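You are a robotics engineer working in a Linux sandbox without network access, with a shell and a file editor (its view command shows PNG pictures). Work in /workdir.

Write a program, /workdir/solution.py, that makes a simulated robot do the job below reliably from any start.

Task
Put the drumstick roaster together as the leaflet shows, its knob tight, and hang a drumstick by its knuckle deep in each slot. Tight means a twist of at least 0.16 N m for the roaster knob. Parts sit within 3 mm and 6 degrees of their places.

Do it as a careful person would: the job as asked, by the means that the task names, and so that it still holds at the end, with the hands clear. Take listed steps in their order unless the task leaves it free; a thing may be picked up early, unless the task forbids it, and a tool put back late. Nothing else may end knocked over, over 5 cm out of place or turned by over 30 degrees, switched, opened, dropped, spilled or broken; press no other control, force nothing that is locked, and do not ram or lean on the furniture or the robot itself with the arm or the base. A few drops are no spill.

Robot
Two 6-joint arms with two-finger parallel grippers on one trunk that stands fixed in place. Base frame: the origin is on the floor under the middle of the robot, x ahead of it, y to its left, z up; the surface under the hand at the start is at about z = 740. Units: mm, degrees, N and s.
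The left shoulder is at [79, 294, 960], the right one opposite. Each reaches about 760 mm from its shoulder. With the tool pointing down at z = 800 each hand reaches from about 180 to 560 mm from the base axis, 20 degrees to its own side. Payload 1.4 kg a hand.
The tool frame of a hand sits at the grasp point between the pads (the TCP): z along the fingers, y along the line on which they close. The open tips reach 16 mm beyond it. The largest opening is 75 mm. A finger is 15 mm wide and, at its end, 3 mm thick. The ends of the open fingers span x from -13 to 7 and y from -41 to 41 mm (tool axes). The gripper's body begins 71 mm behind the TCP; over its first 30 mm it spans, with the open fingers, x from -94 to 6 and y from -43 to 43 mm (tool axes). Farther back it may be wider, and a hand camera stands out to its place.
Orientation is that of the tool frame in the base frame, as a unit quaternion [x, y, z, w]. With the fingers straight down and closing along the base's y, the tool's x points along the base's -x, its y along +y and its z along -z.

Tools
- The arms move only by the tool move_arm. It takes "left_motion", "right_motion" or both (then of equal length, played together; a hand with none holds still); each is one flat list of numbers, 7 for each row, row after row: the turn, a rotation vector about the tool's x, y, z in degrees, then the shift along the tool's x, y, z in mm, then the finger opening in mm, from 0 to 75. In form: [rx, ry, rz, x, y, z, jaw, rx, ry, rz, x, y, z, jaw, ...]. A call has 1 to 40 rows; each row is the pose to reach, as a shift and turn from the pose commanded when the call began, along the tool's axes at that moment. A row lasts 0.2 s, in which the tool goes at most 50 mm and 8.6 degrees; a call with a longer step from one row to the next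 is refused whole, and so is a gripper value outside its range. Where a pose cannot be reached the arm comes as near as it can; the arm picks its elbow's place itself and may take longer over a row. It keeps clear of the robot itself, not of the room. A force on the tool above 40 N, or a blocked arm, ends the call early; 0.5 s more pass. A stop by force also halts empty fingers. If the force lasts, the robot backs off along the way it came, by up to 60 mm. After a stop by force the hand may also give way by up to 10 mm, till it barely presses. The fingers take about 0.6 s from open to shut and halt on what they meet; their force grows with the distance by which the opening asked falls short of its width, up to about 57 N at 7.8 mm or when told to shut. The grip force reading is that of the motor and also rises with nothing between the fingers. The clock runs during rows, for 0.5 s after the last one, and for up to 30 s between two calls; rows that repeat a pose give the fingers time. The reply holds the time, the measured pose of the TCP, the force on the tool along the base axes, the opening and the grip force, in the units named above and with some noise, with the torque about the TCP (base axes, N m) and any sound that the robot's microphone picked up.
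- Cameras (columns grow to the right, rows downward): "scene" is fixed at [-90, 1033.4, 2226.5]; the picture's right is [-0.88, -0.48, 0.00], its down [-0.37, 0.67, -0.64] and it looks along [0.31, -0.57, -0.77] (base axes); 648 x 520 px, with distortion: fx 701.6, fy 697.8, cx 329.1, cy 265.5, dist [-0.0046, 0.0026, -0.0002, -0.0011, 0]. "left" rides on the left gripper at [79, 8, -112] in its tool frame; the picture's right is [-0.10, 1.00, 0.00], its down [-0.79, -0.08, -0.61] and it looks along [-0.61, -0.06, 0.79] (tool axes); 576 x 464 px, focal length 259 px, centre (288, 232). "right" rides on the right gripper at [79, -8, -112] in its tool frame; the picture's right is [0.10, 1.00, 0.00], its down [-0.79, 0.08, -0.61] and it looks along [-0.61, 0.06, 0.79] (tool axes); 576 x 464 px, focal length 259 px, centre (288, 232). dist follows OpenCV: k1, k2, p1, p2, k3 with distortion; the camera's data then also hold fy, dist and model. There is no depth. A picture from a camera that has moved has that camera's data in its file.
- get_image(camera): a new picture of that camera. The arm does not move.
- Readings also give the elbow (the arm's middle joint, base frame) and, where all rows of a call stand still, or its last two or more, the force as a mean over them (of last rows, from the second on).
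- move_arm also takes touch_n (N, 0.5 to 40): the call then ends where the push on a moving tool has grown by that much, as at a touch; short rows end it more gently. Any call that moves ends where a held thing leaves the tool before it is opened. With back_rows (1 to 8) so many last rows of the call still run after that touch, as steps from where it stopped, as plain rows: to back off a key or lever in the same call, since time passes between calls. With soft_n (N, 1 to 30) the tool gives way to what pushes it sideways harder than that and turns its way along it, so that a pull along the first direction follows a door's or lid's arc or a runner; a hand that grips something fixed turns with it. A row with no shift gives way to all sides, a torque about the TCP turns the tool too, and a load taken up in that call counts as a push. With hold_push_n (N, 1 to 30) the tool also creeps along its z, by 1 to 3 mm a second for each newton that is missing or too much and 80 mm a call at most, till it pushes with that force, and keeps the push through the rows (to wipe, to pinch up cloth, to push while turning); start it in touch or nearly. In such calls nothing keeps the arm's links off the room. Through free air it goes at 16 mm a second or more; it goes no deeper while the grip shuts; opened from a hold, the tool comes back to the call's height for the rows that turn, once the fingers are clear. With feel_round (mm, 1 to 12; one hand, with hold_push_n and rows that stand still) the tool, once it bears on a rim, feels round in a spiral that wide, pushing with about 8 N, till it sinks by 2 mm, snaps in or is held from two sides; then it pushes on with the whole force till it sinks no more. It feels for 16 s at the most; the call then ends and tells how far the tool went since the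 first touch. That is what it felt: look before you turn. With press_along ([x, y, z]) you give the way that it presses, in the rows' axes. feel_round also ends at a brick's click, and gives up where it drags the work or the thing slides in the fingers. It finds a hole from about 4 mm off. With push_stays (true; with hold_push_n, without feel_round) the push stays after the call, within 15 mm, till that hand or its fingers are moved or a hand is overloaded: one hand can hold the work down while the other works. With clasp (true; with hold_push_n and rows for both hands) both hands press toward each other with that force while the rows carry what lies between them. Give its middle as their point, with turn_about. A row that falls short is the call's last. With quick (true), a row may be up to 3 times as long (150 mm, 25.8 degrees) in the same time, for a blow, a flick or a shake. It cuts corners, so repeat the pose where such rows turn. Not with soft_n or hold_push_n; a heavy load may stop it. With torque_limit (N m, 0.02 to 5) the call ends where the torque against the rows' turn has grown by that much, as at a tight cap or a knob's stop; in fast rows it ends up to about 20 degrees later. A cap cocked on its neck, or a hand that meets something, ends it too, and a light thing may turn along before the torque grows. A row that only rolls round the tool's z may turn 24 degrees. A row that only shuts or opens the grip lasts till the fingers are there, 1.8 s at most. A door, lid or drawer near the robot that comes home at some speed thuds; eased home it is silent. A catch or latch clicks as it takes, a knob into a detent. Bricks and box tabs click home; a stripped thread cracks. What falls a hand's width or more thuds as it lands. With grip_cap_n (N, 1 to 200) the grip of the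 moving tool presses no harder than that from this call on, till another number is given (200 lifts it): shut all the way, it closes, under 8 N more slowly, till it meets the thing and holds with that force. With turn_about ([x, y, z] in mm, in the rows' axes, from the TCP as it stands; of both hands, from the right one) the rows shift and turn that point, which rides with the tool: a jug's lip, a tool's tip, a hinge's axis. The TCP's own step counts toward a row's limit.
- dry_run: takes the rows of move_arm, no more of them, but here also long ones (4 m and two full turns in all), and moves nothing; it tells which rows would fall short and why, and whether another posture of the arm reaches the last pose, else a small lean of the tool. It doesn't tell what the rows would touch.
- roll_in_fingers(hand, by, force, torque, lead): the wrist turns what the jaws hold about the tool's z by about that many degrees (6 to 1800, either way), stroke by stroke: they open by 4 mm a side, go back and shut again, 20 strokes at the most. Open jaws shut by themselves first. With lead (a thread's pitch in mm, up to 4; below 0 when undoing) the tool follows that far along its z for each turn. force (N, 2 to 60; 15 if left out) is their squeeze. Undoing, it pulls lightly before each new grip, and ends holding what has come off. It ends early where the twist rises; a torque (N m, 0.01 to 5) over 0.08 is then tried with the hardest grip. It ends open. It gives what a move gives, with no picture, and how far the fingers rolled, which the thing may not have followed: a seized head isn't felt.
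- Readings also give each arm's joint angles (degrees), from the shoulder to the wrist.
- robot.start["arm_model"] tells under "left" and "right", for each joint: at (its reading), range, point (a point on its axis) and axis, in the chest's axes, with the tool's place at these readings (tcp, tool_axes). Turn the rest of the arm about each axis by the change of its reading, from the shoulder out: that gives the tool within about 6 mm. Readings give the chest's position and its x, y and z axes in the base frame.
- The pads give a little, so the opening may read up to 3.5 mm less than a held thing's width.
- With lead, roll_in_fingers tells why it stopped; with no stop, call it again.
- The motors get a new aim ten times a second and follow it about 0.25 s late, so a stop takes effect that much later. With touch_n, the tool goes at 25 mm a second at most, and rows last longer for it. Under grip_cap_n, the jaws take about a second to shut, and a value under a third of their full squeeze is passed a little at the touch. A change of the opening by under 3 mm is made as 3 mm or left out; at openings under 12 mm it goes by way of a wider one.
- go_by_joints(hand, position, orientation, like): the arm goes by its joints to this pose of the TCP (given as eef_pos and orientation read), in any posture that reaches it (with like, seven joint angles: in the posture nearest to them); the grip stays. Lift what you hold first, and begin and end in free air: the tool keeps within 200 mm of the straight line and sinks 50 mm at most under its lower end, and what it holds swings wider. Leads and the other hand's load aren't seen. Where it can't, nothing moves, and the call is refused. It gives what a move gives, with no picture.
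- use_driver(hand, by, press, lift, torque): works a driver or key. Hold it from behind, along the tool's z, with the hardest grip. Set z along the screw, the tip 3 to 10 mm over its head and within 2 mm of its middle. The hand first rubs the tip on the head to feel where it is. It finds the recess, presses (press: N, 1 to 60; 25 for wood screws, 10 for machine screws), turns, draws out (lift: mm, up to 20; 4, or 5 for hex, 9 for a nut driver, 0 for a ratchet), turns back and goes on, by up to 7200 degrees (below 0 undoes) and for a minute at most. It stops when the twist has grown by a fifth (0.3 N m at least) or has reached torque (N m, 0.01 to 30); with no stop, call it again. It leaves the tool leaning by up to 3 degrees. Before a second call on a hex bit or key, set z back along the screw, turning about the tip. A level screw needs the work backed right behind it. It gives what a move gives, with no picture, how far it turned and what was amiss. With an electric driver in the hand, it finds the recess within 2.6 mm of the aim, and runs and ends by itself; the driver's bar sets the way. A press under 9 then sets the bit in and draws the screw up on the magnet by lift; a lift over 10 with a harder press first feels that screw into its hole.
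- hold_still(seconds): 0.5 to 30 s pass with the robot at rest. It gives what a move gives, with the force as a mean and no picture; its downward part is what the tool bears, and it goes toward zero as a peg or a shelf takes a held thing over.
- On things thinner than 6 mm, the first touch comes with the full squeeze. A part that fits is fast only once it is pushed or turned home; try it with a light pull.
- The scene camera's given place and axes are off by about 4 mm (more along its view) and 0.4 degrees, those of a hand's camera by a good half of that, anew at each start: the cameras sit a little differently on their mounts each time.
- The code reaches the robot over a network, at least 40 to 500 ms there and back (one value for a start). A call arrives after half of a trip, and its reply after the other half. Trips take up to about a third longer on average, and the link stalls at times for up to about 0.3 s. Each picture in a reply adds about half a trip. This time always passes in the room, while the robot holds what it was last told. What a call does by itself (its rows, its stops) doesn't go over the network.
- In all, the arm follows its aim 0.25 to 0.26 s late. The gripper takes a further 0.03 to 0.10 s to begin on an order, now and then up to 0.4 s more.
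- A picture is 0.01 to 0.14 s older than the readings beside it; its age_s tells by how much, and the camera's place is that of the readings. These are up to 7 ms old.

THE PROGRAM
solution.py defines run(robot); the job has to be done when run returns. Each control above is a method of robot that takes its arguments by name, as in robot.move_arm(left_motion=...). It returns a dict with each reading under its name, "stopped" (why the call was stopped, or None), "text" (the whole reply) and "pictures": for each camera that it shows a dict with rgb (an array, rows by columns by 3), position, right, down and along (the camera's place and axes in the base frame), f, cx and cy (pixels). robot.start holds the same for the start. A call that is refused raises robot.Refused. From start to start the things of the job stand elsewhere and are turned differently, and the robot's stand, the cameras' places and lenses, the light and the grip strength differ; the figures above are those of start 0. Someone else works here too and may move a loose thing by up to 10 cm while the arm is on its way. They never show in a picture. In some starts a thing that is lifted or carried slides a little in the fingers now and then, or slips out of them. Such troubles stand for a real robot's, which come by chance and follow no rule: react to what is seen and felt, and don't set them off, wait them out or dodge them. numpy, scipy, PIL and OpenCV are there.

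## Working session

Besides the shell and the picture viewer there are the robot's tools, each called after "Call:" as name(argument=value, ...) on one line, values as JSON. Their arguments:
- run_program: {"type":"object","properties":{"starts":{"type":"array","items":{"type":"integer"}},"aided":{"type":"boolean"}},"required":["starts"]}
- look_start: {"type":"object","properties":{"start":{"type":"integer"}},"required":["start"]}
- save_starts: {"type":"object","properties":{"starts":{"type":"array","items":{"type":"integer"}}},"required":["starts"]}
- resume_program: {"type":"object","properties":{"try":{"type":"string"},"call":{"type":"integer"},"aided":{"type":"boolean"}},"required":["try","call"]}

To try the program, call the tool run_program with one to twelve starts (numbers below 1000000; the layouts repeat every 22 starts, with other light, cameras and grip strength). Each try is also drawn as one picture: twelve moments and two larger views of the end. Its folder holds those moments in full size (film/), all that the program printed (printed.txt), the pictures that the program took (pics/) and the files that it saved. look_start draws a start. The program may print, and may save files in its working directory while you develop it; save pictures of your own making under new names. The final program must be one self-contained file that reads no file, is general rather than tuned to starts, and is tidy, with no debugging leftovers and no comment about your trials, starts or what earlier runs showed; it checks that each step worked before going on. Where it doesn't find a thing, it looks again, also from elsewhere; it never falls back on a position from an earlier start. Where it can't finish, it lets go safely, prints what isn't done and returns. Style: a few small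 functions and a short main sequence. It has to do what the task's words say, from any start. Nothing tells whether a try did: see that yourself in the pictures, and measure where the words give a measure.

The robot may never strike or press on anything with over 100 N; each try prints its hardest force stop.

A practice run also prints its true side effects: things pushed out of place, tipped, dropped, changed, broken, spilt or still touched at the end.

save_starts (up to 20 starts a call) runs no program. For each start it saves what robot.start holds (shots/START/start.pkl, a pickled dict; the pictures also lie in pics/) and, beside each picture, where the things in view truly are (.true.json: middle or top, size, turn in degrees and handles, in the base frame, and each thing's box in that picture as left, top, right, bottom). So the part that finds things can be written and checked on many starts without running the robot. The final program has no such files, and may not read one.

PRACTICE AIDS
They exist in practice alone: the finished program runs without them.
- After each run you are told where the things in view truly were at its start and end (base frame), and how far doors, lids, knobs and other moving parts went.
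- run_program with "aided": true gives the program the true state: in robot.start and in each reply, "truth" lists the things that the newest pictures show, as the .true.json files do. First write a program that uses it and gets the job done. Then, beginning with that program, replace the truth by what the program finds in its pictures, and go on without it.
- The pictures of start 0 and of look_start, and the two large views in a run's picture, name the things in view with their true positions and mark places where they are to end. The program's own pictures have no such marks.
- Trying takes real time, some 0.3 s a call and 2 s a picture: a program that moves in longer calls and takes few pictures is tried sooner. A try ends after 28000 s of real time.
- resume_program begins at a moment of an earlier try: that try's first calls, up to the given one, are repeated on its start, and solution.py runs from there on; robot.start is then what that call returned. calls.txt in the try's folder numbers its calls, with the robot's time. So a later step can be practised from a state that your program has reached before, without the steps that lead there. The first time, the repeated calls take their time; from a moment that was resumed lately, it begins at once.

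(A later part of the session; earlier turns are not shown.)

```bash
cd /workdir; cat src/i_find.py src/j_grip.py
```

```text
# ---------------------------------------------------------------- finding things

def template(shape, sector):
    """Some points and directions of the edges that show from a sector round the shape."""
    if sector not in shape.templates:
        body, eye = Body(shape, np.eye(4)), shape.middle + aim(*np.multiply(sector, 15))[:, 2] * (350 + shape.reach)
        points, directions = body.edges(eye, max(3, shape.reach / 15))
        seen = np.flatnonzero(in_sight(points, eye, [body]))
        seen = seen[np.linspace(0, len(seen) - 1, min(len(seen), 64)).astype(int)]
        shape.templates[sector] = points[seen], directions[seen]
    return shape.templates[sector]


def match_template(shape, rest, spots, view):
    """For the shape, resting so, at each spot: the summed edge strength and the share of it in view."""
    middles = spots + apply(rest, shape.middle)
    toward = unit(view.eye - middles) @ rest[:3, :3]
    sectors = np.c_[np.arccos(-toward[:, 2]) / RAD, heading(toward.T)] / 15
    sectors[:, 1] *= np.isin(sectors[:, 0].round(), (0, 12), invert=True)
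    sectors, sums = sectors.round().astype(int) @ (100, 1) + 50, np.zeros((len(spots), 2))
    live = view.inside(view.project(middles), -shape.reach / 3) & (norm(view.eye - middles, axis=1) < 620 + shape.reach)
    for sector in np.unique(sectors[live]):
        rows = np.flatnonzero(live & (sectors == sector))
        points, directions = template(shape, (sector // 100, sector % 100 - 50))
        points, directions = apply(rest, points), directions @ rest[:3, :3].T
        along = unit((view.slopes(points + spots[rows].mean(0)) @ directions[..., None])[..., 0])
        doubled = np.c_[along[:, 1] ** 2 - along[:, 0] ** 2, -2 * along[:, 0] * along[:, 1]]
        local = np.float32((spots[rows] - view.eye) @ view.pose[:3, :3])[:, None] + np.float32(points @ view.pose[:3, :3])
        found = lookup(view.field, local[..., :2] * (view.focal / np.maximum(local[..., 2:], 1)) + np.float32(view.centre))
        sums[rows] = np.c_[found[..., :2].reshape(len(rows), -1) @ np.float32(doubled).ravel(), found[..., 2].sum(1)] / len(points)
    return sums * (400 / np.maximum(norm(view.eye - middles, axis=1), 300))[:, None] ** 2


def best_views(views, body, count=5):
    shown = [v for v in views if lookup(v.field, v.project(apply(body.pose, body.shape.skin)))[:, 2].mean() > 0.5]
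    return sorted(shown, key=lambda v: norm(v.eye - body.middle))[:count]


def own_spread(body, aside, up, lean, twist):
    """The spread of a pose that may be off sideways and in height, and turned across and about the body's axis."""
    about_middle = np.block([[np.eye(3), cross_matrix(body.middle - body.place) * RAD], [np.zeros((3, 3)), np.eye(3)]])
    return about_middle @ block_diag(np.diag([aside, aside, up]), body.pose[:3, :3] * (lean, lean, twist))


def fit(body, views, scenery, spread, scales=(1,)):
    """Fit a body to the pictures, near the pose that it has.

    `spread` tells how far that may be off; it is widened by the scales till the body is borne out well."""
    spread, best = own_spread(body, *spread), (0, body.pose)
    for scale in scales if views else ():
        guess = Body(body.shape, body.pose)
        search(guess, views, scenery, scale * spread)
        search(guess, views, scenery, scale * spread / 3)
        refine([guess], views, scenery, [(body.pose, scale * spread)])
        best = max(best, (guess.support - 0.015 * (scale - 1), guess.pose), key=lambda found: found[0])
        if best[0] > 0.55:
            break
    body.support, body.pose = best
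    return body


def check(body, least=0.42):
    if body.support < least:
        raise Trouble(f"the {body.shape.name} isn't where it should be")


def locate(cell, body, views, spread, beside=(), least=0.42):
    """Fit a body near the pose that it has, or else farther off, and check that it is there."""
    found = fit(Body(body.shape, body.pose), views, cell.scenery(body) + list(beside), spread, (1, 2.5, 5))
    log('locate', body.shape.name, found.support, difference(body.pose, found.pose)); snap('locate', views, [found], cell, but=[body]); tell(found)
    check(found, least)
    body.pose, body.support = found.pose, found.support


def standing(period=1, step=1, height=0):
    return pose(UP * height, spin(np.arange(0, period, step)))


def lying(foot, top, length, step, period=360):
    """Poses of a thing on its side, with its axis this high at its foot and its top."""
    axes = aim(90 + np.arcsin((top - foot) / length) / RAD, np.arange(0, period, step), 180)
    return pose(UP * foot - axes[:, :, 2] * (length / 2, length / 2, 0), axes)


def overturned(shape, period=1, step=1):
    return pose(UP * shape.height, spin(np.arange(0, period, step)) @ turn((180, 0, 0)))


# How each thing usually rests, and how else it may.
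RESTS = {PAN: [standing(180, 20)],
         WHEEL: [standing(90, 5, 12), standing(90, 5), overturned(WHEEL, 45, 5)],
         DRUMSTICK: [lying(29, 14, 122, 10), lying(22, 36, 122, 10), lying(55, 14, 122, 10), lying(60, 55, 122, 10)],
         TRAY: [standing(180, 3)],
         LEAFLET: [standing(360, 4)[np.r_[-8:9]]],
         HOLDER: [standing(90, 8)],
         KNOB: [standing(), overturned(KNOB), lying(18.6, 18.6, 26, 15)],
         TUBE: [standing(), lying(15.5, 15.5, 70, 8, 180)],
         CUP: [standing(), overturned(CUP), lying(28, 28, 32, 12)],
         LID: [standing(), overturned(LID), lying(22, 7.5, 21, 12)],
         POST: [standing(90, 18), standing(90, 18, 8), lying(18, 7, 181, 4)]}


class Scan:
    """Pictures of the whole table, with maps of where things stand out from it."""
    LOW, SIZE, STEP = np.array([180, -880]), (250, 510), 3

    def __init__(self, views):
        self.views, self.maps = views, {}
        self.cells = np.indices(self.SIZE).reshape(2, -1).T
        self.spots = np.c_[self.LOW + self.STEP * self.cells, np.full(len(self.cells), TABLE)]
        self.bare = cv2.morphologyEx(np.uint8(self.share(0, 3) < 0.4), cv2.MORPH_OPEN, np.ones((7, 7))) > 0
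        self.top = Outline(cv2.boxPoints(cv2.minAreaRect(np.float32(self.spots[self.bare.ravel(), :2]))))

    def share(self, height, channel):
        """For each spot, at this height: the share of the views in which that channel of the field is set."""
        key = 4 * round(height / 4), channel
        if key not in self.maps:
            free, marked = sum(lookup(v.field, v.project(self.spots + UP * key[0]))[:, [2, channel]] for v in self.views).T
            self.maps[key] = np.where(free > 0.5, marked / np.maximum(free, 0.5), np.nan).reshape(self.SIZE)
        return self.maps[key]

    def clear_of(self, bodies):
        """A map of the spots that these bodies don't cover."""
        clear = np.ones(self.SIZE, np.uint8)
        for body in bodies:
            cells = (apply(body.pose, body.shape.skin)[:, :2] - self.LOW) / self.STEP
            hull = cv2.convexHull(np.int32(cells[:, ::-1]))
            cv2.polylines(cv2.fillConvexPoly(clear, hull, 0), [hull], True, 0, 3)
        return clear > 0

    def at(self, image, points):
        cells = ((points[..., :2] - self.LOW) / self.STEP).round().astype(int)
        return image[tuple(np.clip(cells, 0, np.subtract(self.SIZE, 1)).T)].T

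    def candidates(self, shape, rests, area, count):
        """The poses in the area at which the shape best matches the pictures, each well apart from the others."""
        stride, found = 1 if shape.radius < 40 and shape is not DRUMSTICK else 2, []
        spots = self.spots[(self.cells % stride == 0).all(1) & area.ravel() & (self.top.distance(self.spots[:, :2]) < 0)]
        shares = {DRUMSTICK: (0.15, 0.35, 0.55), LEAFLET: (0.05,)}.get(shape, (0.15, 0.5, 0.95))
        for rest in rests:
            busy = spots
            for point in apply(rest, np.outer(shares, UP * shape.height)):
                busy = busy[self.at(area & (self.share(point[2], 4 if shape is DRUMSTICK else 3) > 0.55), busy + point)]
            strength, shown = sum(match_template(shape, rest, busy, v) for v in self.views).T
            scores = strength / (shown + 0.2)
            found += [(scores[k], moved(rest, busy[k])) for k in np.argsort(-scores)[:150]]
        poses, middles = [], np.zeros((0, 6))
        for _, where in sorted(found, key=lambda f: -f[0]):
            ends = apply(where, [(0, 0, 0), UP * shape.height]).ravel()
            if len(poses) < count and np.all(norm(middles - ends, axis=1) > 0.3 * shape.reach + 6):
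                poses.append(where)
                middles = np.vstack([middles, ends])
        return poses

    def find(self, shape, rests, area, known, count):
        """Bodies of this shape, fitted to the pictures."""
        rolls = (0, 30, 60) if shape is POST and tilt(rests[0]) > 5 else (0,)
        return [self.refit(Body(shape, where @ pose(axes=spin(roll))), known)
                for where in self.candidates(shape, rests, area, count) for roll in rolls]

    def refit(self, body, known):
        shape = body.shape
        lean = 3 if tilt(body.pose) % 175 > 5 or shape is DRUMSTICK else 2 if shape is WHEEL else 0.4
        spread = 4, 5 if shape is PAN else 2.5, lean, 2 if shape in (TRAY, LEAFLET, WHEEL) else 7
        return fit(body, best_views(self.views, body), [b for b in known if b is not body], spread, (1, 1.8))


STATIONS = np.array([(48, 300, 250, 8, 0, 0), (42, 380, 260, 32, -35, 0), (22, 250, 270, 0, 0, -30), (12, 370, 250, 30, 30, 10),
                     (-8, 270, 250, 4, 0, 30), (-12, 380, 270, 36, -25, -15), (-38, 300, 250, 6, 0, -15),
                     (-42, 400, 250, 30, 30, 10), (-48, 420, 280, 40, -10, 25)])
UNSEEN = Body(Shape("unseen", 1000, 190, block((230, -900, 0), (900, 900, 185))), pose(TABLE * UP))


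def survey(cell):
    """Pictures of the whole table from well above it, each time from somewhat different places."""
    known, views, swing = cell.things, [], (0, 6, -6)[cell.surveys % 3]
    cell.surveys += 1
    for arm in cell.arms:
        cell.go(arm, parked(arm))
    cell.things = known + [UNSEEN]
    try:
        for arm in cell.arms:
            for where in STATIONS[2 if arm is cell.left else 0:]:
                cell.go(arm, station(arm, where[0] + swing, *where[1:]))
                views.append(arm.look())
            cell.go(arm, parked(arm))
    finally:
        cell.things = known
    return views


def take_stock(cell, scan, shapes):
    """Look in the scan for those of these things that aren't known: first on the bare table, then on other things."""
    for shape in shapes:
        missing, found = (SLOTS if shape is DRUMSTICK else 1) - len(cell.all(shape)), []
        small = [body for body in cell.things if body.shape.radius < 40]
        areas = [scan.clear_of([b for b in cell.things if b.shape is not TRAY or shape is not DRUMSTICK]), scan.clear_of(small)]
        if shape is TRAY and cell.all(DRUMSTICK):
            middle = np.median([body.middle for body in cell.all(DRUMSTICK)], axis=0)
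            areas.insert(0, (norm(scan.spots - middle, axis=1) < 60).reshape(scan.SIZE))
        for area, rests in itertools.product(areas, RESTS[shape]):
            if sum(body.support > (0.42 if shape.radius > 100 else 0.5) for body in found) < missing:
                found = distinct(found + scan.find(shape, rests, area, cell.things, 1 + 2 * missing))
        cell.things += [body for body in found if body.support > 0.42][:missing]


def distinct(bodies):
    """The bodies, the best borne out first, without those that are another one over again."""
    kept = []
    for body in sorted(bodies, key=lambda body: -body.support):
        if all(norm(body.middle - other.middle) > body.shape.radius for other in kept):
            kept.append(body)
    return kept


def level_frame(cell, views):
    """Shift and tilt the arms' frame so that the things found stand on the table's top."""
    feet = np.array([b.place for b in cell.things if b.shape in (PAN, HOLDER, TRAY, CUP, LID, TUBE, KNOB) and tilt(b.pose) < 5])
    if not len(feet):
        raise Trouble("nothing is to be seen on the table")
    middle = feet.mean(0)
    terms, heights, weights = np.c_[feet[:, :2] - middle[:2], np.ones(len(feet))], feet[:, 2] - TABLE, np.ones(len(feet))
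    for _ in range(5):
        plane = np.linalg.solve(terms.T * weights @ terms + np.diag([100 ** 2, 100 ** 2, 0]), terms.T * weights @ heights)
        weights = 1 / (1 + (heights - terms @ plane) ** 2)
    change = pose(middle - UP * plane[2], turn(np.array([-plane[1], plane[0], 0]) / RAD)) @ pose(-middle)
    for body in cell.things:
        body.pose = change @ body.pose
    for arm in cell.arms:
        arm.chain.frame = change @ arm.chain.frame
    for view in views:
        view.from_readings()


def get_bearings(cell):
    """Calibrate the arms and find the things on the table."""
    views = survey(cell)
    for arm in cell.arms:
        calibrate_mount([view for view in views if view.chain is arm.chain])
    calibrate(views)
    for shapes in ([PAN], RESTS):
        take_stock(cell, Scan(views), shapes)
        level_frame(cell, views)
    cell.scan, cell.built = Scan(views), cell.all(PAN)
    cell.things += [Body(REST, pose((*wheel.place[:2], TABLE))) for wheel in cell.all(WHEEL) if wheel.place[2] > TABLE + 5]
    log('FOUND', *[f"{b.shape.name[-4:]} {b.support:.2f}" for b in cell.things])


# ---------------------------------------------------------------- choosing grips

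# For each part: in how many ways round it may be gripped, its width there, and the heights at which to grip it.
GRIPS = {PAN: (1, 5, ()), POST: (4, 14.7, (65, 85, 105, 125, 145)), CUP: (24, 56, (16, 21)), LID: (24, 34, (18.5, 20.5)),
         TUBE: (24, 31, (35, 52)), WHEEL: (4, 31.7, (14, 16.5)), KNOB: (24, 37.2, (14,)),
         DRUMSTICK: (72, 44, (32,))}
PAD = 8      # how far beyond the TCP a part touches the pads
BACK = 60    # how far back the hand comes from


def ajar(shape):
    """The opening with which the fingers pass round a part."""
    return min(GRIPS[shape][1] + {LID: 16, PAN: 16, POST: 19, DRUMSTICK: 12}.get(shape, 22), OPEN)


def width_in(shape, grip):
    """How wide a part is between the fingers; a square one is wider across its corners."""
    ways, width, _ = GRIPS[shape]
    return width * abs(unit(grip[..., :2, 1])).sum(-1) ** (ways == 4)


@functools.cache
def grips(shape):
    """Poses of the tool in the part's frame, by kind of grip and by the way round."""
    ways, _, heights = GRIPS[shape]
    pitches = np.arange(-172.5, 181, 7.5)
    if shape is DRUMSTICK:
        pitches = pitches[abs(abs(pitches) - 97.5) < 16]
    axes = aim(pitches[:, None], np.arange(ways) * 360 / ways)
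    pads = PAD + 3.5 * (shape is POST) * (abs(pitches) > 50)[:, None, None]
    tools = np.vstack([pose(UP * height - pads * axes[..., 2], axes) for height in heights])
    if shape is POST:
        tools = np.vstack([tools, pose(axes=spin(45)) @ tools])
    return tools[[fits_round(shape, tool) for tool in tools[:, 0]]]


def fits_round(shape, grip):
    balls = hand_balls(width_in(shape, grip) + 4)
    gaps = shape.distance(apply(grip, balls[:, :3])) - balls[:, 3]
    return gaps.min() > 1.2 and gaps[balls[:, 3] > 0].min() > 4


def grip_costs(cell, arm, body, tools, rise):
    """What speaks against each pose of the tool, for a hand that leaves it both backward and upward."""
    stops = arm.chain.solve(np.stack([tools, tools @ pose(-BACK * UP), moved(tools, rise * UP)]))
    joints, costs = joint_room(stops - arm.chain.errors[:6]).min(0), np.full(tools.shape[:-2], np.inf)
    good = (joints > 3) & (tools[..., 2, 2] < 0.1)
    if good.any():
        gaps = cell.room(arm, stops[:2, good].reshape(-1, 6), ajar(body.shape), [body]).reshape(2, -1).min(0)
        stretch = np.exp((-stops[..., good, 2].min(0) - 60) / 8)
        lean = 1 + tools[good][:, 2, 2] + 0.5 * (stops[0, good, 5] / 90) ** 2
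        costs[good] = np.where(gaps > 3, 8 / joints[good] + 8 / np.maximum(gaps, 3) + stretch + lean, np.inf)
    return costs


def best_grips(cell, body, where, rise=30, drops=(0,), skews=(0,)):
    """For each arm and kind of grip on the body at this pose: the least cost, and the tool's pose for it.

    The tool may also be higher by one of the drops, or askew by one of the skews."""
    shape, pads, variants = body.shape, grips(body.shape) @ pose(PAD * UP), list(itertools.product(drops, skews))
    tools = np.concatenate([moved(where @ pads, drop * UP, skew * UP) for drop, skew in variants], 1) @ pose(-PAD * UP)
    drop, skew = np.repeat(variants, GRIPS[shape][0], axis=0).T
    costs = np.array([grip_costs(cell, arm, body, tools, (rise - drop)[:, None]) + drop / 40 + abs(skew) / 5 for arm in cell.arms])
    lever = norm((pads[:, 0, :3, 3] - shape.middle) @ where[:2, :3].T, axis=1)
    unsteady = shape.mass * lever / 8 + (width_in(shape, pads[:, 0]) - GRIPS[shape][1]) / 3
    return costs.min(2) + unsteady, tools[np.arange(len(tools)), costs.argmin(2)]


def best_way(cell, arm, goals, rise, drops=(0,)):
    """The pose, as good as a goal or right above one, to which the arm can best bring what it holds."""
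    ways = GRIPS[arm.held.shape][0]
    poses = (goals[..., None, :, :] @ pose(axes=spin(np.arange(ways) * 360 / ways))).reshape(-1, 4, 4)
    poses, drop = np.array([moved(poses, drop * UP) for drop in drops]), np.array(drops)[:, None]
    costs = grip_costs(cell, arm, arm.held, poses @ inverse(arm.hold), (rise - drop)[..., None]) + drop / 40
    if costs.min() == np.inf:
        raise Trouble(f"the {arm.held.shape.name} can't be brought to its place as it is held")
    return poses.reshape(-1, 4, 4)[costs.argmin()]


def free_poses(cell, body, rests, count, tries=2000):
    """Poses in which the body could be put down within easy reach, resting in one of these ways."""
    reach = np.min([norm(cell.scan.spots[:, :2] - arm.chain.base[:2], axis=1) for arm in cell.arms], axis=0)
    spots = DICE.choice(cell.scan.spots[abs(reach - 400) < 130], tries)
    poses = pose(spots, spin(DICE.uniform(0, 360, tries))) @ DICE.choice(rests, tries)
    skins = apply(poses, body.shape.skin[::3])
    inside = -cell.scan.top.distance(skins[..., :2].reshape(-1, 2)).reshape(tries, -1).max(1)
    room = np.minimum(gaps_to(cell.scenery(body), skins, 0, table=False), inside - 25)
    if room.max() < 12:
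        raise Trouble(f"there is no room to put the {body.shape.name} down")
    return poses[np.argsort(-room)[:min(count, (room >= 12).sum())]]


def stopovers(cell, body):
    """Poses in which the body could be put down, so as to be gripped anew."""
    shape = body.shape
    rests = {WHEEL: standing(), DRUMSTICK: RESTS[DRUMSTICK][0],
             POST: np.vstack([lying(18, 7, 181, 360), lying(18, 10, 181, 360) @ pose(axes=spin(45))])}
    return free_poses(cell, body, rests.get(shape, np.array([RESTS[shape][0][0], RESTS[shape][-1][0]])), 60)


def plan(cell, body, there):
    """The arm and the tool's pose for gripping the body, and a stopover if that grip won't do for the goal.

    `there` holds what each arm and kind of grip cost at the goal."""
    here, tools = best_grips(cell, body, body.pose, skews=(0, 15, -15, 30, -30) if body.shape is POST and tilt(body.pose) > 45 else (0,))
    costs, stopover = here + there, None
    if costs.min() > 10:
        poses = stopovers(cell, body)
        stops = np.array([best_grips(cell, body, where)[0] for where in poses])
        onward = (stops + there).min((1, 2))
        onward = np.minimum(onward, ((stops[:, None] + stops).min((2, 3)) + onward).min(1) + 3)
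        ways = here + stops + onward[:, None, None] + 3
        if ways.min() < costs.min():
            best = ways.min((1, 2)).argmin()
            costs, stopover = ways[best], poses[best]
    if costs.min() == np.inf:
        raise Trouble(f"no grip will do for the {body.shape.name}")
    side, kind = np.unravel_index(costs.argmin(), costs.shape)
    log('PLAN', body.shape.name, cell.arms[side].side, costs.min(), 'tool z', tools[side, kind, :3, 2], 'at', body.middle, None if stopover is None else stopover[:3, 2:].T)
    return cell.arms[side], tools[side, kind], stopover
```

```bash
cd /workdir; cat src/k_handle.py src/l_build.py src/m_knob.py
```

```text
# ---------------------------------------------------------------- looking closely, picking up, putting down

GENTLE = 8    # the grip's force on meat


def viewpoint(cell, arm, point, across=(0, 0, 0), others=(), least=190, count=2000):
    """A pose of the tool from which the camera sees the point from nearby, and across the direction given."""
    axes = aim(DICE.uniform(0, 80, count), heading(point - arm.chain.base) + DICE.uniform(-80, 80, count), DICE.uniform(-25, 25, count))
    rays = unit(np.c_[DICE.uniform(-0.3, 0.3, count), DICE.uniform(-0.55, -0.15, count), np.ones(count)])
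    seen = apply(arm.chain.mount, rays * DICE.uniform(least, least + 240, (count, 1)))
    tools = np.vstack([[arm.tool], pose(point - (axes @ seen[..., None])[..., 0], axes)])
    angles, cameras = arm.chain.solve(tools), tools @ arm.chain.mount
    rays, sight = unit(apply(inverse(cameras), point[None])[:, 0]), cameras[:, :3, 3] - point
    costs = norm(sight, axis=1) / 150 + 3 / np.maximum(joint_room(angles), 0.01) + abs(unit(sight)[:, 2] - 0.45)
    costs += 2 * abs(unit(sight[:, :2]) @ unit(np.array(across[:2]))) + 10 * (rays @ unit(np.array([0, -0.35, 1])) < 0.93)
    costs[0] += 10 * (norm(sight[0]) < 0.8 * least) - 0.6
    for first in range(0, (costs < 10).sum(), 100):
        some = np.argsort(costs)[:(costs < 10).sum()][first:first + 100]
        for index in some[np.minimum(cell.apart(arm, angles[some], others), cell.clearance(arm, angles[some])) > 25]:
            if in_sight(point[None] + 25 * unit(sight[index]), point + sight[index], cell.things + [cell.other(arm).hand])[0]:
                return tools[index]
    return None


def watch(cell, arm, point, *args, **options):
    """Bring the arm's camera to where it sees the point; the other arm makes way if it is free to."""
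    tool, other = viewpoint(cell, arm, point, *args, **options), cell.other(arm)
    if tool is None and not other.held:
        cell.go(other, parked(other))
        tool = viewpoint(cell, arm, point, *args, **options)
    if tool is None:
        raise Trouble(f"the {arm.side} camera can't get a view")
    if norm(difference(arm.tool, tool)) > 1:
        cell.go(arm, tool)


@contextlib.contextmanager
def way_back(arm):
    """If the steps within fail, the arm goes back to where it began them."""
    start = arm.tool
    try:
        yield
    except Trouble:
        with contextlib.suppress(Trouble):
            arm.slide(start)
        raise


def feel_hold(cell, arm):
    """Find out from the hand's camera how the held thing sits in the fingers; it may have slid down."""
    view, body, closing = arm.look(), arm.held, arm.tool[:3, 1]
    view.spread, fits = VIEW_SPREAD / 20, []
    for slid in (0, 6, 12, 19, 26, 33, 40, 47):
        if not fits or max(guess.support for guess in fits) < 0.57:
            guess = Body(body.shape, moved(body.pose, slid * (closing * closing[2] - UP)))
            fits.append(fit(guess, [view], cell.scenery(body), (2, 2.5, 3 if slid else 2, 2), (1,) if slid else (1, 3)))
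            guess.support -= 0.04 * (slid > 0)
    best = max(fits, key=lambda guess: guess.support)
    log('hold', body.shape.name, [round(float(f.support), 2) for f in fits], difference(body.pose, best.pose), arm.width); snap('hold', [view], [best], cell, but=[body])
    check(best)
    body.pose, arm.hold = best.pose, inverse(arm.tool) @ best.pose


def take_hold(cell, arm, body, tool, force, width):
    """Look at the body from afar and from near by, and grip it where it has this width."""
    grip, loose = inverse(body.pose) @ tool, 0.5 if tilt(body.pose) < 3 and body.shape is not DRUMSTICK else 2
    spread = 3, 1.5, loose, 2 if GRIPS[body.shape][0] < 24 else 0.1
    arm.grip(OPEN)
    watch(cell, arm, apply(tool, PAD * UP))
    views = [arm.look()]
    locate(cell, body, views, spread, least=0.3)
    cell.go(arm, body.pose @ grip @ pose(-BACK * UP))
    views.append(arm.look())
    views[0].spread, views[1].spread = 2 * VIEW_SPREAD, VIEW_SPREAD / 20
    locate(cell, body, views, spread)
    arm.grip(min(ajar(body.shape), width + 22))
    with way_back(arm):
        arm.settle(body.pose @ grip @ pose(-30 * UP), within=(2, 3))
        close_on(arm, body, body.pose @ grip, force, width)


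def close_on(arm, body, tool, force, width):
    """Move in the last bit and shut the fingers on the body, which has this width there."""
    arm.settle(tool, size=2.4, within=(2, 2), tries=2)
    opening = arm.opening
    arm.grip(0, force)
    log('gripped', arm.width, _R.last[arm.side + '_gripper_force'], difference(tool, arm.tool))
    if abs(arm.width + 1 - width) > 3.5:
        arm.grip(opening)
        raise Trouble(f"the fingers didn't close well on the {body.shape.name}")
    closing, pad, axis = tool[:3, 1], apply(tool, PAD * UP), body.pose[:3, 2]
    squared = turn(unit(np.cross(closing, axis)) * np.arcsin(axis @ closing) / RAD)
    centred = pad + closing * (difference(tool, arm.tool)[:3] @ closing)
    arm.held, arm.hold = body, inverse(arm.tool) @ pose(centred, squared) @ pose(-pad) @ body.pose


def fetch(cell, body, there, rise=40):
    """Pick the body up with a grip that will do for its goal; gives the arm that holds it."""
    arm, tool, stopover = plan(cell, body, there)
    take_hold(cell, arm, body, tool, GENTLE if body.shape is DRUMSTICK else 200, width_in(body.shape, inverse(body.pose) @ tool))
    arm.load = body.shape.mass
    arm.slide(moved(arm.tool, rise * UP), pace=8)
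    if body.shape is not DRUMSTICK:
        feel_hold(cell, arm)
    if stopover is not None:
        put_down(cell, arm, stopover)
        raise Trouble(f"the {body.shape.name} had to be put down, to be gripped anew")
    return arm


def release(arm):
    """Let the held thing's weight off the arm, open the hand and draw it back."""
    here, arm.load, arm.droop = arm.angles, 0, DROOP
    arm.shiver([here] * 4, np.array([2, 2, 1.5, 0]))
    arm.held = None
    arm.grip(min(arm.width + 17, OPEN))
    arm.slide(arm.tool @ pose(-BACK * UP))


def put_down(cell, arm, poses):
    """Put the held thing down in the handiest of these poses."""
    goal = best_way(cell, arm, poses, 45)
    cell.go(arm, moved(goal, 45 * UP) @ inverse(arm.hold))
    with contextlib.suppress(Trouble):
        feel_hold(cell, arm)
    with contextlib.suppress(Trouble):
        arm.slide(goal @ inverse(arm.hold), pace=5, touch_n=15)
    log('put down', difference(goal, arm.held.pose))
    release(arm)


def let_go(cell, arm):
    """Free the hand; what it still holds is put down on a free spot, the same way up."""
    arm.note(arm.robot.hold_still(seconds=1))
    log('let go', arm.side, arm.width, arm.opening, arm.held and arm.held.shape.name)
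    if arm.held and arm.width < 5:
        cell.things, arm.held = cell.scenery(arm.held), None
    if arm.held and arm.held is not cell.other(arm).held:
        axes, shape = arm.held.pose[:3, :3], arm.held.shape
        rest = pose(-axes @ shape.middle * (1, 1, 0) - UP * (shape.skin @ axes[2]).min(), axes)
        put_down(cell, arm, free_poses(cell, arm.held, rest[None], 30))
    elif arm.opening == 0:
        release(arm)


# ---------------------------------------------------------------- putting the roaster together

# For each part: the part that it goes in or on, and its height in that one's frame when it
# is over it, when it enters, and when it is home.
SEATS = {POST: (PAN, 36, 35, 7.5), CUP: (POST, 181, 164, 32), LID: (POST, 181, 164, 58),
         TUBE: (POST, 181, 164, 79.2), WHEEL: (POST, 181, 164, 149.3), KNOB: (WHEEL, 31.7, 31.7, 25.3)}
DROPS = (0, 10, 20, 30, 40, 50)


def look_with_both(cell, arm, bodies, spreads):
    """Fit these bodies to a picture from each hand; the other arm's camera is the fixed one."""
    views, other = [arm.look(), cell.other(arm).look()], cell.other(arm)
    scenery, priors = cell.scenery(*bodies) + [arm.hand, other.hand], [(b.pose, s) for b, s in zip(bodies, spreads)]
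    views[0].spread, views[1].spread = 3 * VIEW_SPREAD, VIEW_SPREAD / 10
    for body, spread in zip(bodies, spreads):
        search(body, views, scenery + bodies, spread)
    refine(bodies, views, scenery, priors)
    log('both', [(b.shape.name[-5:], round(float(b.support), 2)) for b in bodies], *[difference(p[0], b.pose) for p, b in zip(priors, bodies)], 'view', difference(views[0].pose, views[0].fitted)[:3])
    snap('both', views, bodies, cell, None, 80); tell(*bodies)
    if arm.held:
        arm.hold = inverse(arm.tool) @ arm.held.pose


def base_spread(base):
    return np.diag([1.5, 1.5, 1, 0.2, 0.2, 1] if base.shape is PAN else [1.5, 1.5, 1, 0.5, 0.5, 2])


def work_down(arm, start, end, radius):
    """Lower the tool with a shiver, circling ever wider, so that what it holds finds its way."""
    count = int(norm(difference(start, end)[:3]) / 1.2) + 1
    shares = np.linspace(0, 1, count)
    tools = moved(between(start, end, shares), level(40 * np.arange(count)) * radius * shares[:, None])
    arm.shiver(arm.solve(np.vstack([tools, [end] * 3])), np.r_[np.full(count, 2.2), 1.7, 1.2, 0])


def seated(part, base):
    where = inverse(base.pose) @ part.pose
    return norm(where[:2, 3]) < 6 and abs(where[2, 3] - SEATS[part.shape][3]) < 4 and tilt(where) < 5


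def fit_part(cell, shape):
    """Bring a part to its seat."""
    below, over, enters, home = SEATS[shape]
    part, base = cell.the(shape), cell.the(below)
    goal, rise, drops = base.pose @ pose(home * UP), over + 20 - home, DROPS if shape in (CUP, LID, TUBE) else (0,)
    now = apply(inverse(base.pose), part.place)
    arm = fetch(cell, part, best_grips(cell, part, goal, rise, drops)[0], over + 20 - now[2] if norm(now[:2]) < 8 else 40)
    seat = inverse(base.pose) @ best_way(cell, arm, goal, rise, drops)

    def tool_at(height):
        return base.pose @ pose(height * UP, seat[:3, :3]) @ inverse(arm.hold)

    mouth, hover, low = apply(base.pose, enters * UP), tool_at(over + 20), tool_at(seat[2, 3])
    cell.go(arm, moved(hover, unit((arm.chain.base - mouth) * (1, 1, 0)) * (shape.radius + 15)))
    stops = arm.solve(np.array([hover, low, low @ pose(-BACK * UP)]))
    watch(cell, cell.other(arm), mouth, arm.chain.camera(hover)[:3, 3] - mouth, stops)
    feel_hold(cell, arm)
    look_with_both(cell, arm, [part, base], [own_spread(part, 1.5, 1.5, 1, 1), base_spread(base)])
    check(base)
    arm.settle(tool_at(over + 14), within=(2, 3))
    with way_back(arm):
        thread_on(cell, arm, base, tool_at)
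        arm.slide(tool_at(seat[2, 3] - 2), pace=8)
        log('down', seat[2, 3] - home, difference(tool_at(seat[2, 3]), arm.tool))
    release(arm)
    part.pose = base.pose @ pose(home * UP, seat[:3, :3])
    look_with_both(cell, arm, [part, base], [own_spread(part, 1, 4, 1.5, 2), base_spread(base)])
    log('SEAT', difference(base.pose @ pose(home * UP, seat[:3, :3]), part.pose))
    check(part)
    if not seated(part, base):
        raise Trouble(f"the {shape.name} isn't home")
    cell.built.append(part)
    checkpoint(cell, 'done ' + shape.name)


def thread_on(cell, arm, base, tool_at):
    """Line the held part up with the one below, and lower it till it has entered."""
    part, (_, over, enters, home) = arm.held, SEATS[arm.held.shape]
    inside = max(enters - 14, home - 3)
    for attempt in range(5):
        look_with_both(cell, arm, [part, base], [own_spread(part, 1, 1, 1, 1), base_spread(base) / 2])
        check(part)
        arm.settle(tool_at(enters + 8))
        work_down(arm, tool_at(enters + 8), tool_at(inside), 2 + attempt)
        log('entered', difference(tool_at(inside), arm.tool))
        if difference(tool_at(inside), arm.tool)[2] < 6.5:
            return
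        arm.settle(tool_at(over + 14), within=(2, 3))
    raise Trouble(f"the {part.shape.name} won't go on")


# ---------------------------------------------------------------- drawing the pan near, tightening the knob

HANDY = 370    # the distance from a shoulder at which the arm gets all round the wheel


def rim_grips(pan):
    """Poses of the tool for pinching the pan's rim, clear of its handles, and the heading of each."""
    around = np.array([a for a in range(0, 360, 5) if abs(wrap(a, 180)) > 24])
    around, pitch, roll = np.array(list(itertools.product(around + heading(pan.pose[:, 0]), (20, 28), (90, -90)))).T
    axes = aim(pitch, around + 180, roll)
    return pose(pan.place + 101.3 * level(around) + 16.5 * UP - PAD * axes[..., 2], axes), around


def plan_draw(cell, arm, pan):
    """A grip on the rim and a straight pull that bring the pan nearer to the arm, or None."""
    def miss(places):
        return np.maximum(norm((places - arm.chain.base)[..., :2], axis=-1) - HANDY, 0)

    shifts = np.arange(0, 240, 10)[:, None] * level(np.arange(0, 360, 5))[:, None]
    rim = apply(pan.pose, PAN.skin[norm(PAN.skin[:, :2], axis=1) > 101][::3])
    gaps = gaps_to(cell.scenery(*cell.built), rim + shifts[:, :, None], 0, table=False)
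    inside = -cell.scan.top.distance((pan.place + shifts)[..., :2].reshape(-1, 2)).reshape(gaps.shape)
    free = (gaps >= min(15, gaps[0, 0] - 2)) & (inside > 110)
    shifts = shifts[np.logical_and.accumulate(free, axis=1)]
    gains = miss(pan.place) - miss(pan.place + shifts) - 0.1 * norm(shifts, axis=1)
    tools, around = rim_grips(pan)
    for shift in shifts[np.argsort(-gains)][:min((gains > 20).sum(), 100)]:
        askew = abs(wrap(around - heading(shift)))
        ends = np.stack([tools, moved(tools, shift)])[:, askew < 20]
        angles = arm.chain.solve(np.concatenate([ends, ends @ pose(-BACK * UP)]))
        joints = joint_room(angles - arm.chain.errors[:6]).min(0)
        if len(joints) and joints.max() > 4:
            best = (np.minimum(joints, 12) - askew[askew < 20] / 2 - 99 * (joints <= 4)).argmax()
            if cell.room(arm, angles[:, best], ajar(PAN), cell.built).min() > 0:
                return ends[0, best], shift
    return None


def carry_along(parts, change):
    for part in parts:
        part.pose = change @ part.pose


def sight_roaster(cell, arm):
    """Find the roaster again, near where it is thought to be."""
    for camera in (arm, cell.other(arm)):
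        watch(cell, camera, cell.the(WHEEL).place, least=280)
    views = [arm.look(), cell.other(arm).look()]
    for body, parts, spread in ((cell.the(PAN), cell.built, (6, 1.5, 0.3, 5)), (cell.the(WHEEL), cell.built[1:], (2, 1.5, 1, 4))):
        before = body.pose
        locate(cell, body, views, spread)
        carry_along([part for part in parts if part is not body], body.pose @ inverse(before))


def draw_pan(cell, arm):
    """Pull the roaster over the table by its rim till the arm gets all round it."""
    pan = cell.the(PAN)
    for _ in range(3):
        way = plan_draw(cell, arm, pan)
        if way is None:
            break
        tool, shift = way
        log('DRAW', shift, 'D', norm((pan.place - arm.chain.base)[:2]), norm((pan.place + shift - arm.chain.base)[:2]))
        take_hold(cell, arm, pan, tool, 200, GRIPS[PAN][1])
        arm.held, start = None, arm.tool
        try:
            arm.slide(moved(start, shift), pace=10)
        finally:
            carry_along(cell.built, pose(difference(start, arm.tool)[:3] * (1, 1, 0)))
        log('drawn', difference(moved(start, shift), arm.tool), arm.force, arm.width)
        arm.settle(arm.tool, tries=1)
        release(arm)
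        sight_roaster(cell, arm)
    checkpoint(cell, 'drawn')


def stroke_poses(cell, arm, wheel):
    """Poses of the tool, ten degrees apart, along the longest clockwise stroke that the arm can make about the knob."""
    middle = apply(wheel.pose, 34 * UP)
    axes = aim(np.arange(0, 50, 5)[:, None], heading(middle - arm.chain.base) + np.arange(90, -91, -10))
    tools = pose(middle - PAD * axes[..., 2], axes)
    low, high = joint_room(arm.chain.solve(np.stack([tools, tools @ pose(-40 * UP)])) - arm.chain.errors[:6])
    good = (low > 10) & (high.max(1, keepdims=True) > 10)
    best = (good.sum(1) - 0.7 * np.arange(len(good))).argmax()
    if good[best].sum() < 5:
        raise Trouble("the knob is out of reach")
    return tools[best, good[best]]


def stroke(arm, tools, force, torque, pace):
    """Grip the knob and turn it through these poses; tells whether the twist grew by `torque` on the way."""
    arm.settle(tools[0], size=2.4, within=(1.5, 2), tries=2)
    arm.grip(0, force)
    if abs(arm.width - GRIPS[KNOB][1]) > 3.5:
        raise Trouble("the fingers didn't close well on the knob")
    try:
        arm.slide(*tools[1:], pace=pace, torque_limit=torque)
        stopped = False
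    except Trouble as stop:
        if "torque" not in str(stop):
            raise
        stopped = True
    reached = np.argmin([norm(difference(tool, arm.tool)[3:]) for tool in tools])
    log('stroke', force, arm.width, _R.last[arm.side + '_gripper_force'], arm.torque, 'at', reached, stopped)
    arm.grip(50)
    arm.slide(*tools[reached::-1], pace=30)
    return stopped


def knob_is_down(cell, arm):
    knob, wheel = cell.the(KNOB), cell.the(WHEEL)
    knob.pose = wheel.pose @ pose(21.5 * UP)
    look_with_both(cell, arm, [knob, wheel], [own_spread(knob, 1, 3, 1, 1), base_spread(wheel)])
    log('knob height', apply(inverse(wheel.pose), knob.place))
    check(knob)
    return apply(inverse(wheel.pose), knob.place)[2] < 21.5


def tighten(cell, arm):
    """Screw the knob down till the twist rises, and then turn it tight with a firm grip."""
    wheel = cell.the(WHEEL)
    tools = stroke_poses(cell, arm, wheel)
    above = tools @ pose(-40 * UP)
    above = above[joint_room(arm.chain.solve(above) - arm.chain.errors[:6]).argmax()]
    arm.grip(50)
    cell.go(arm, above)
    watch(cell, cell.other(arm), cell.the(KNOB).middle, (0, 0, 0), arm.solve(tools[::3]))
    knob_is_down(cell, arm)
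    tools = stroke_poses(cell, arm, wheel)
    arm.slide(above @ pose(40 * UP), *tools[len(tools) // 2::-1], pace=20)
    for _ in range(300 // (len(tools) - 1)):
        if stroke(arm, tools, 18, 0.14, 30) and knob_is_down(cell, arm) and stroke(arm, tools[:5], 25, 0.3, 8):
            cell.tight = True
            break
    arm.slide(*tools[:len(tools) // 2], above, pace=20)
    if not cell.tight:
        raise Trouble("the knob doesn't get tight")
    checkpoint(cell, 'tight')
```

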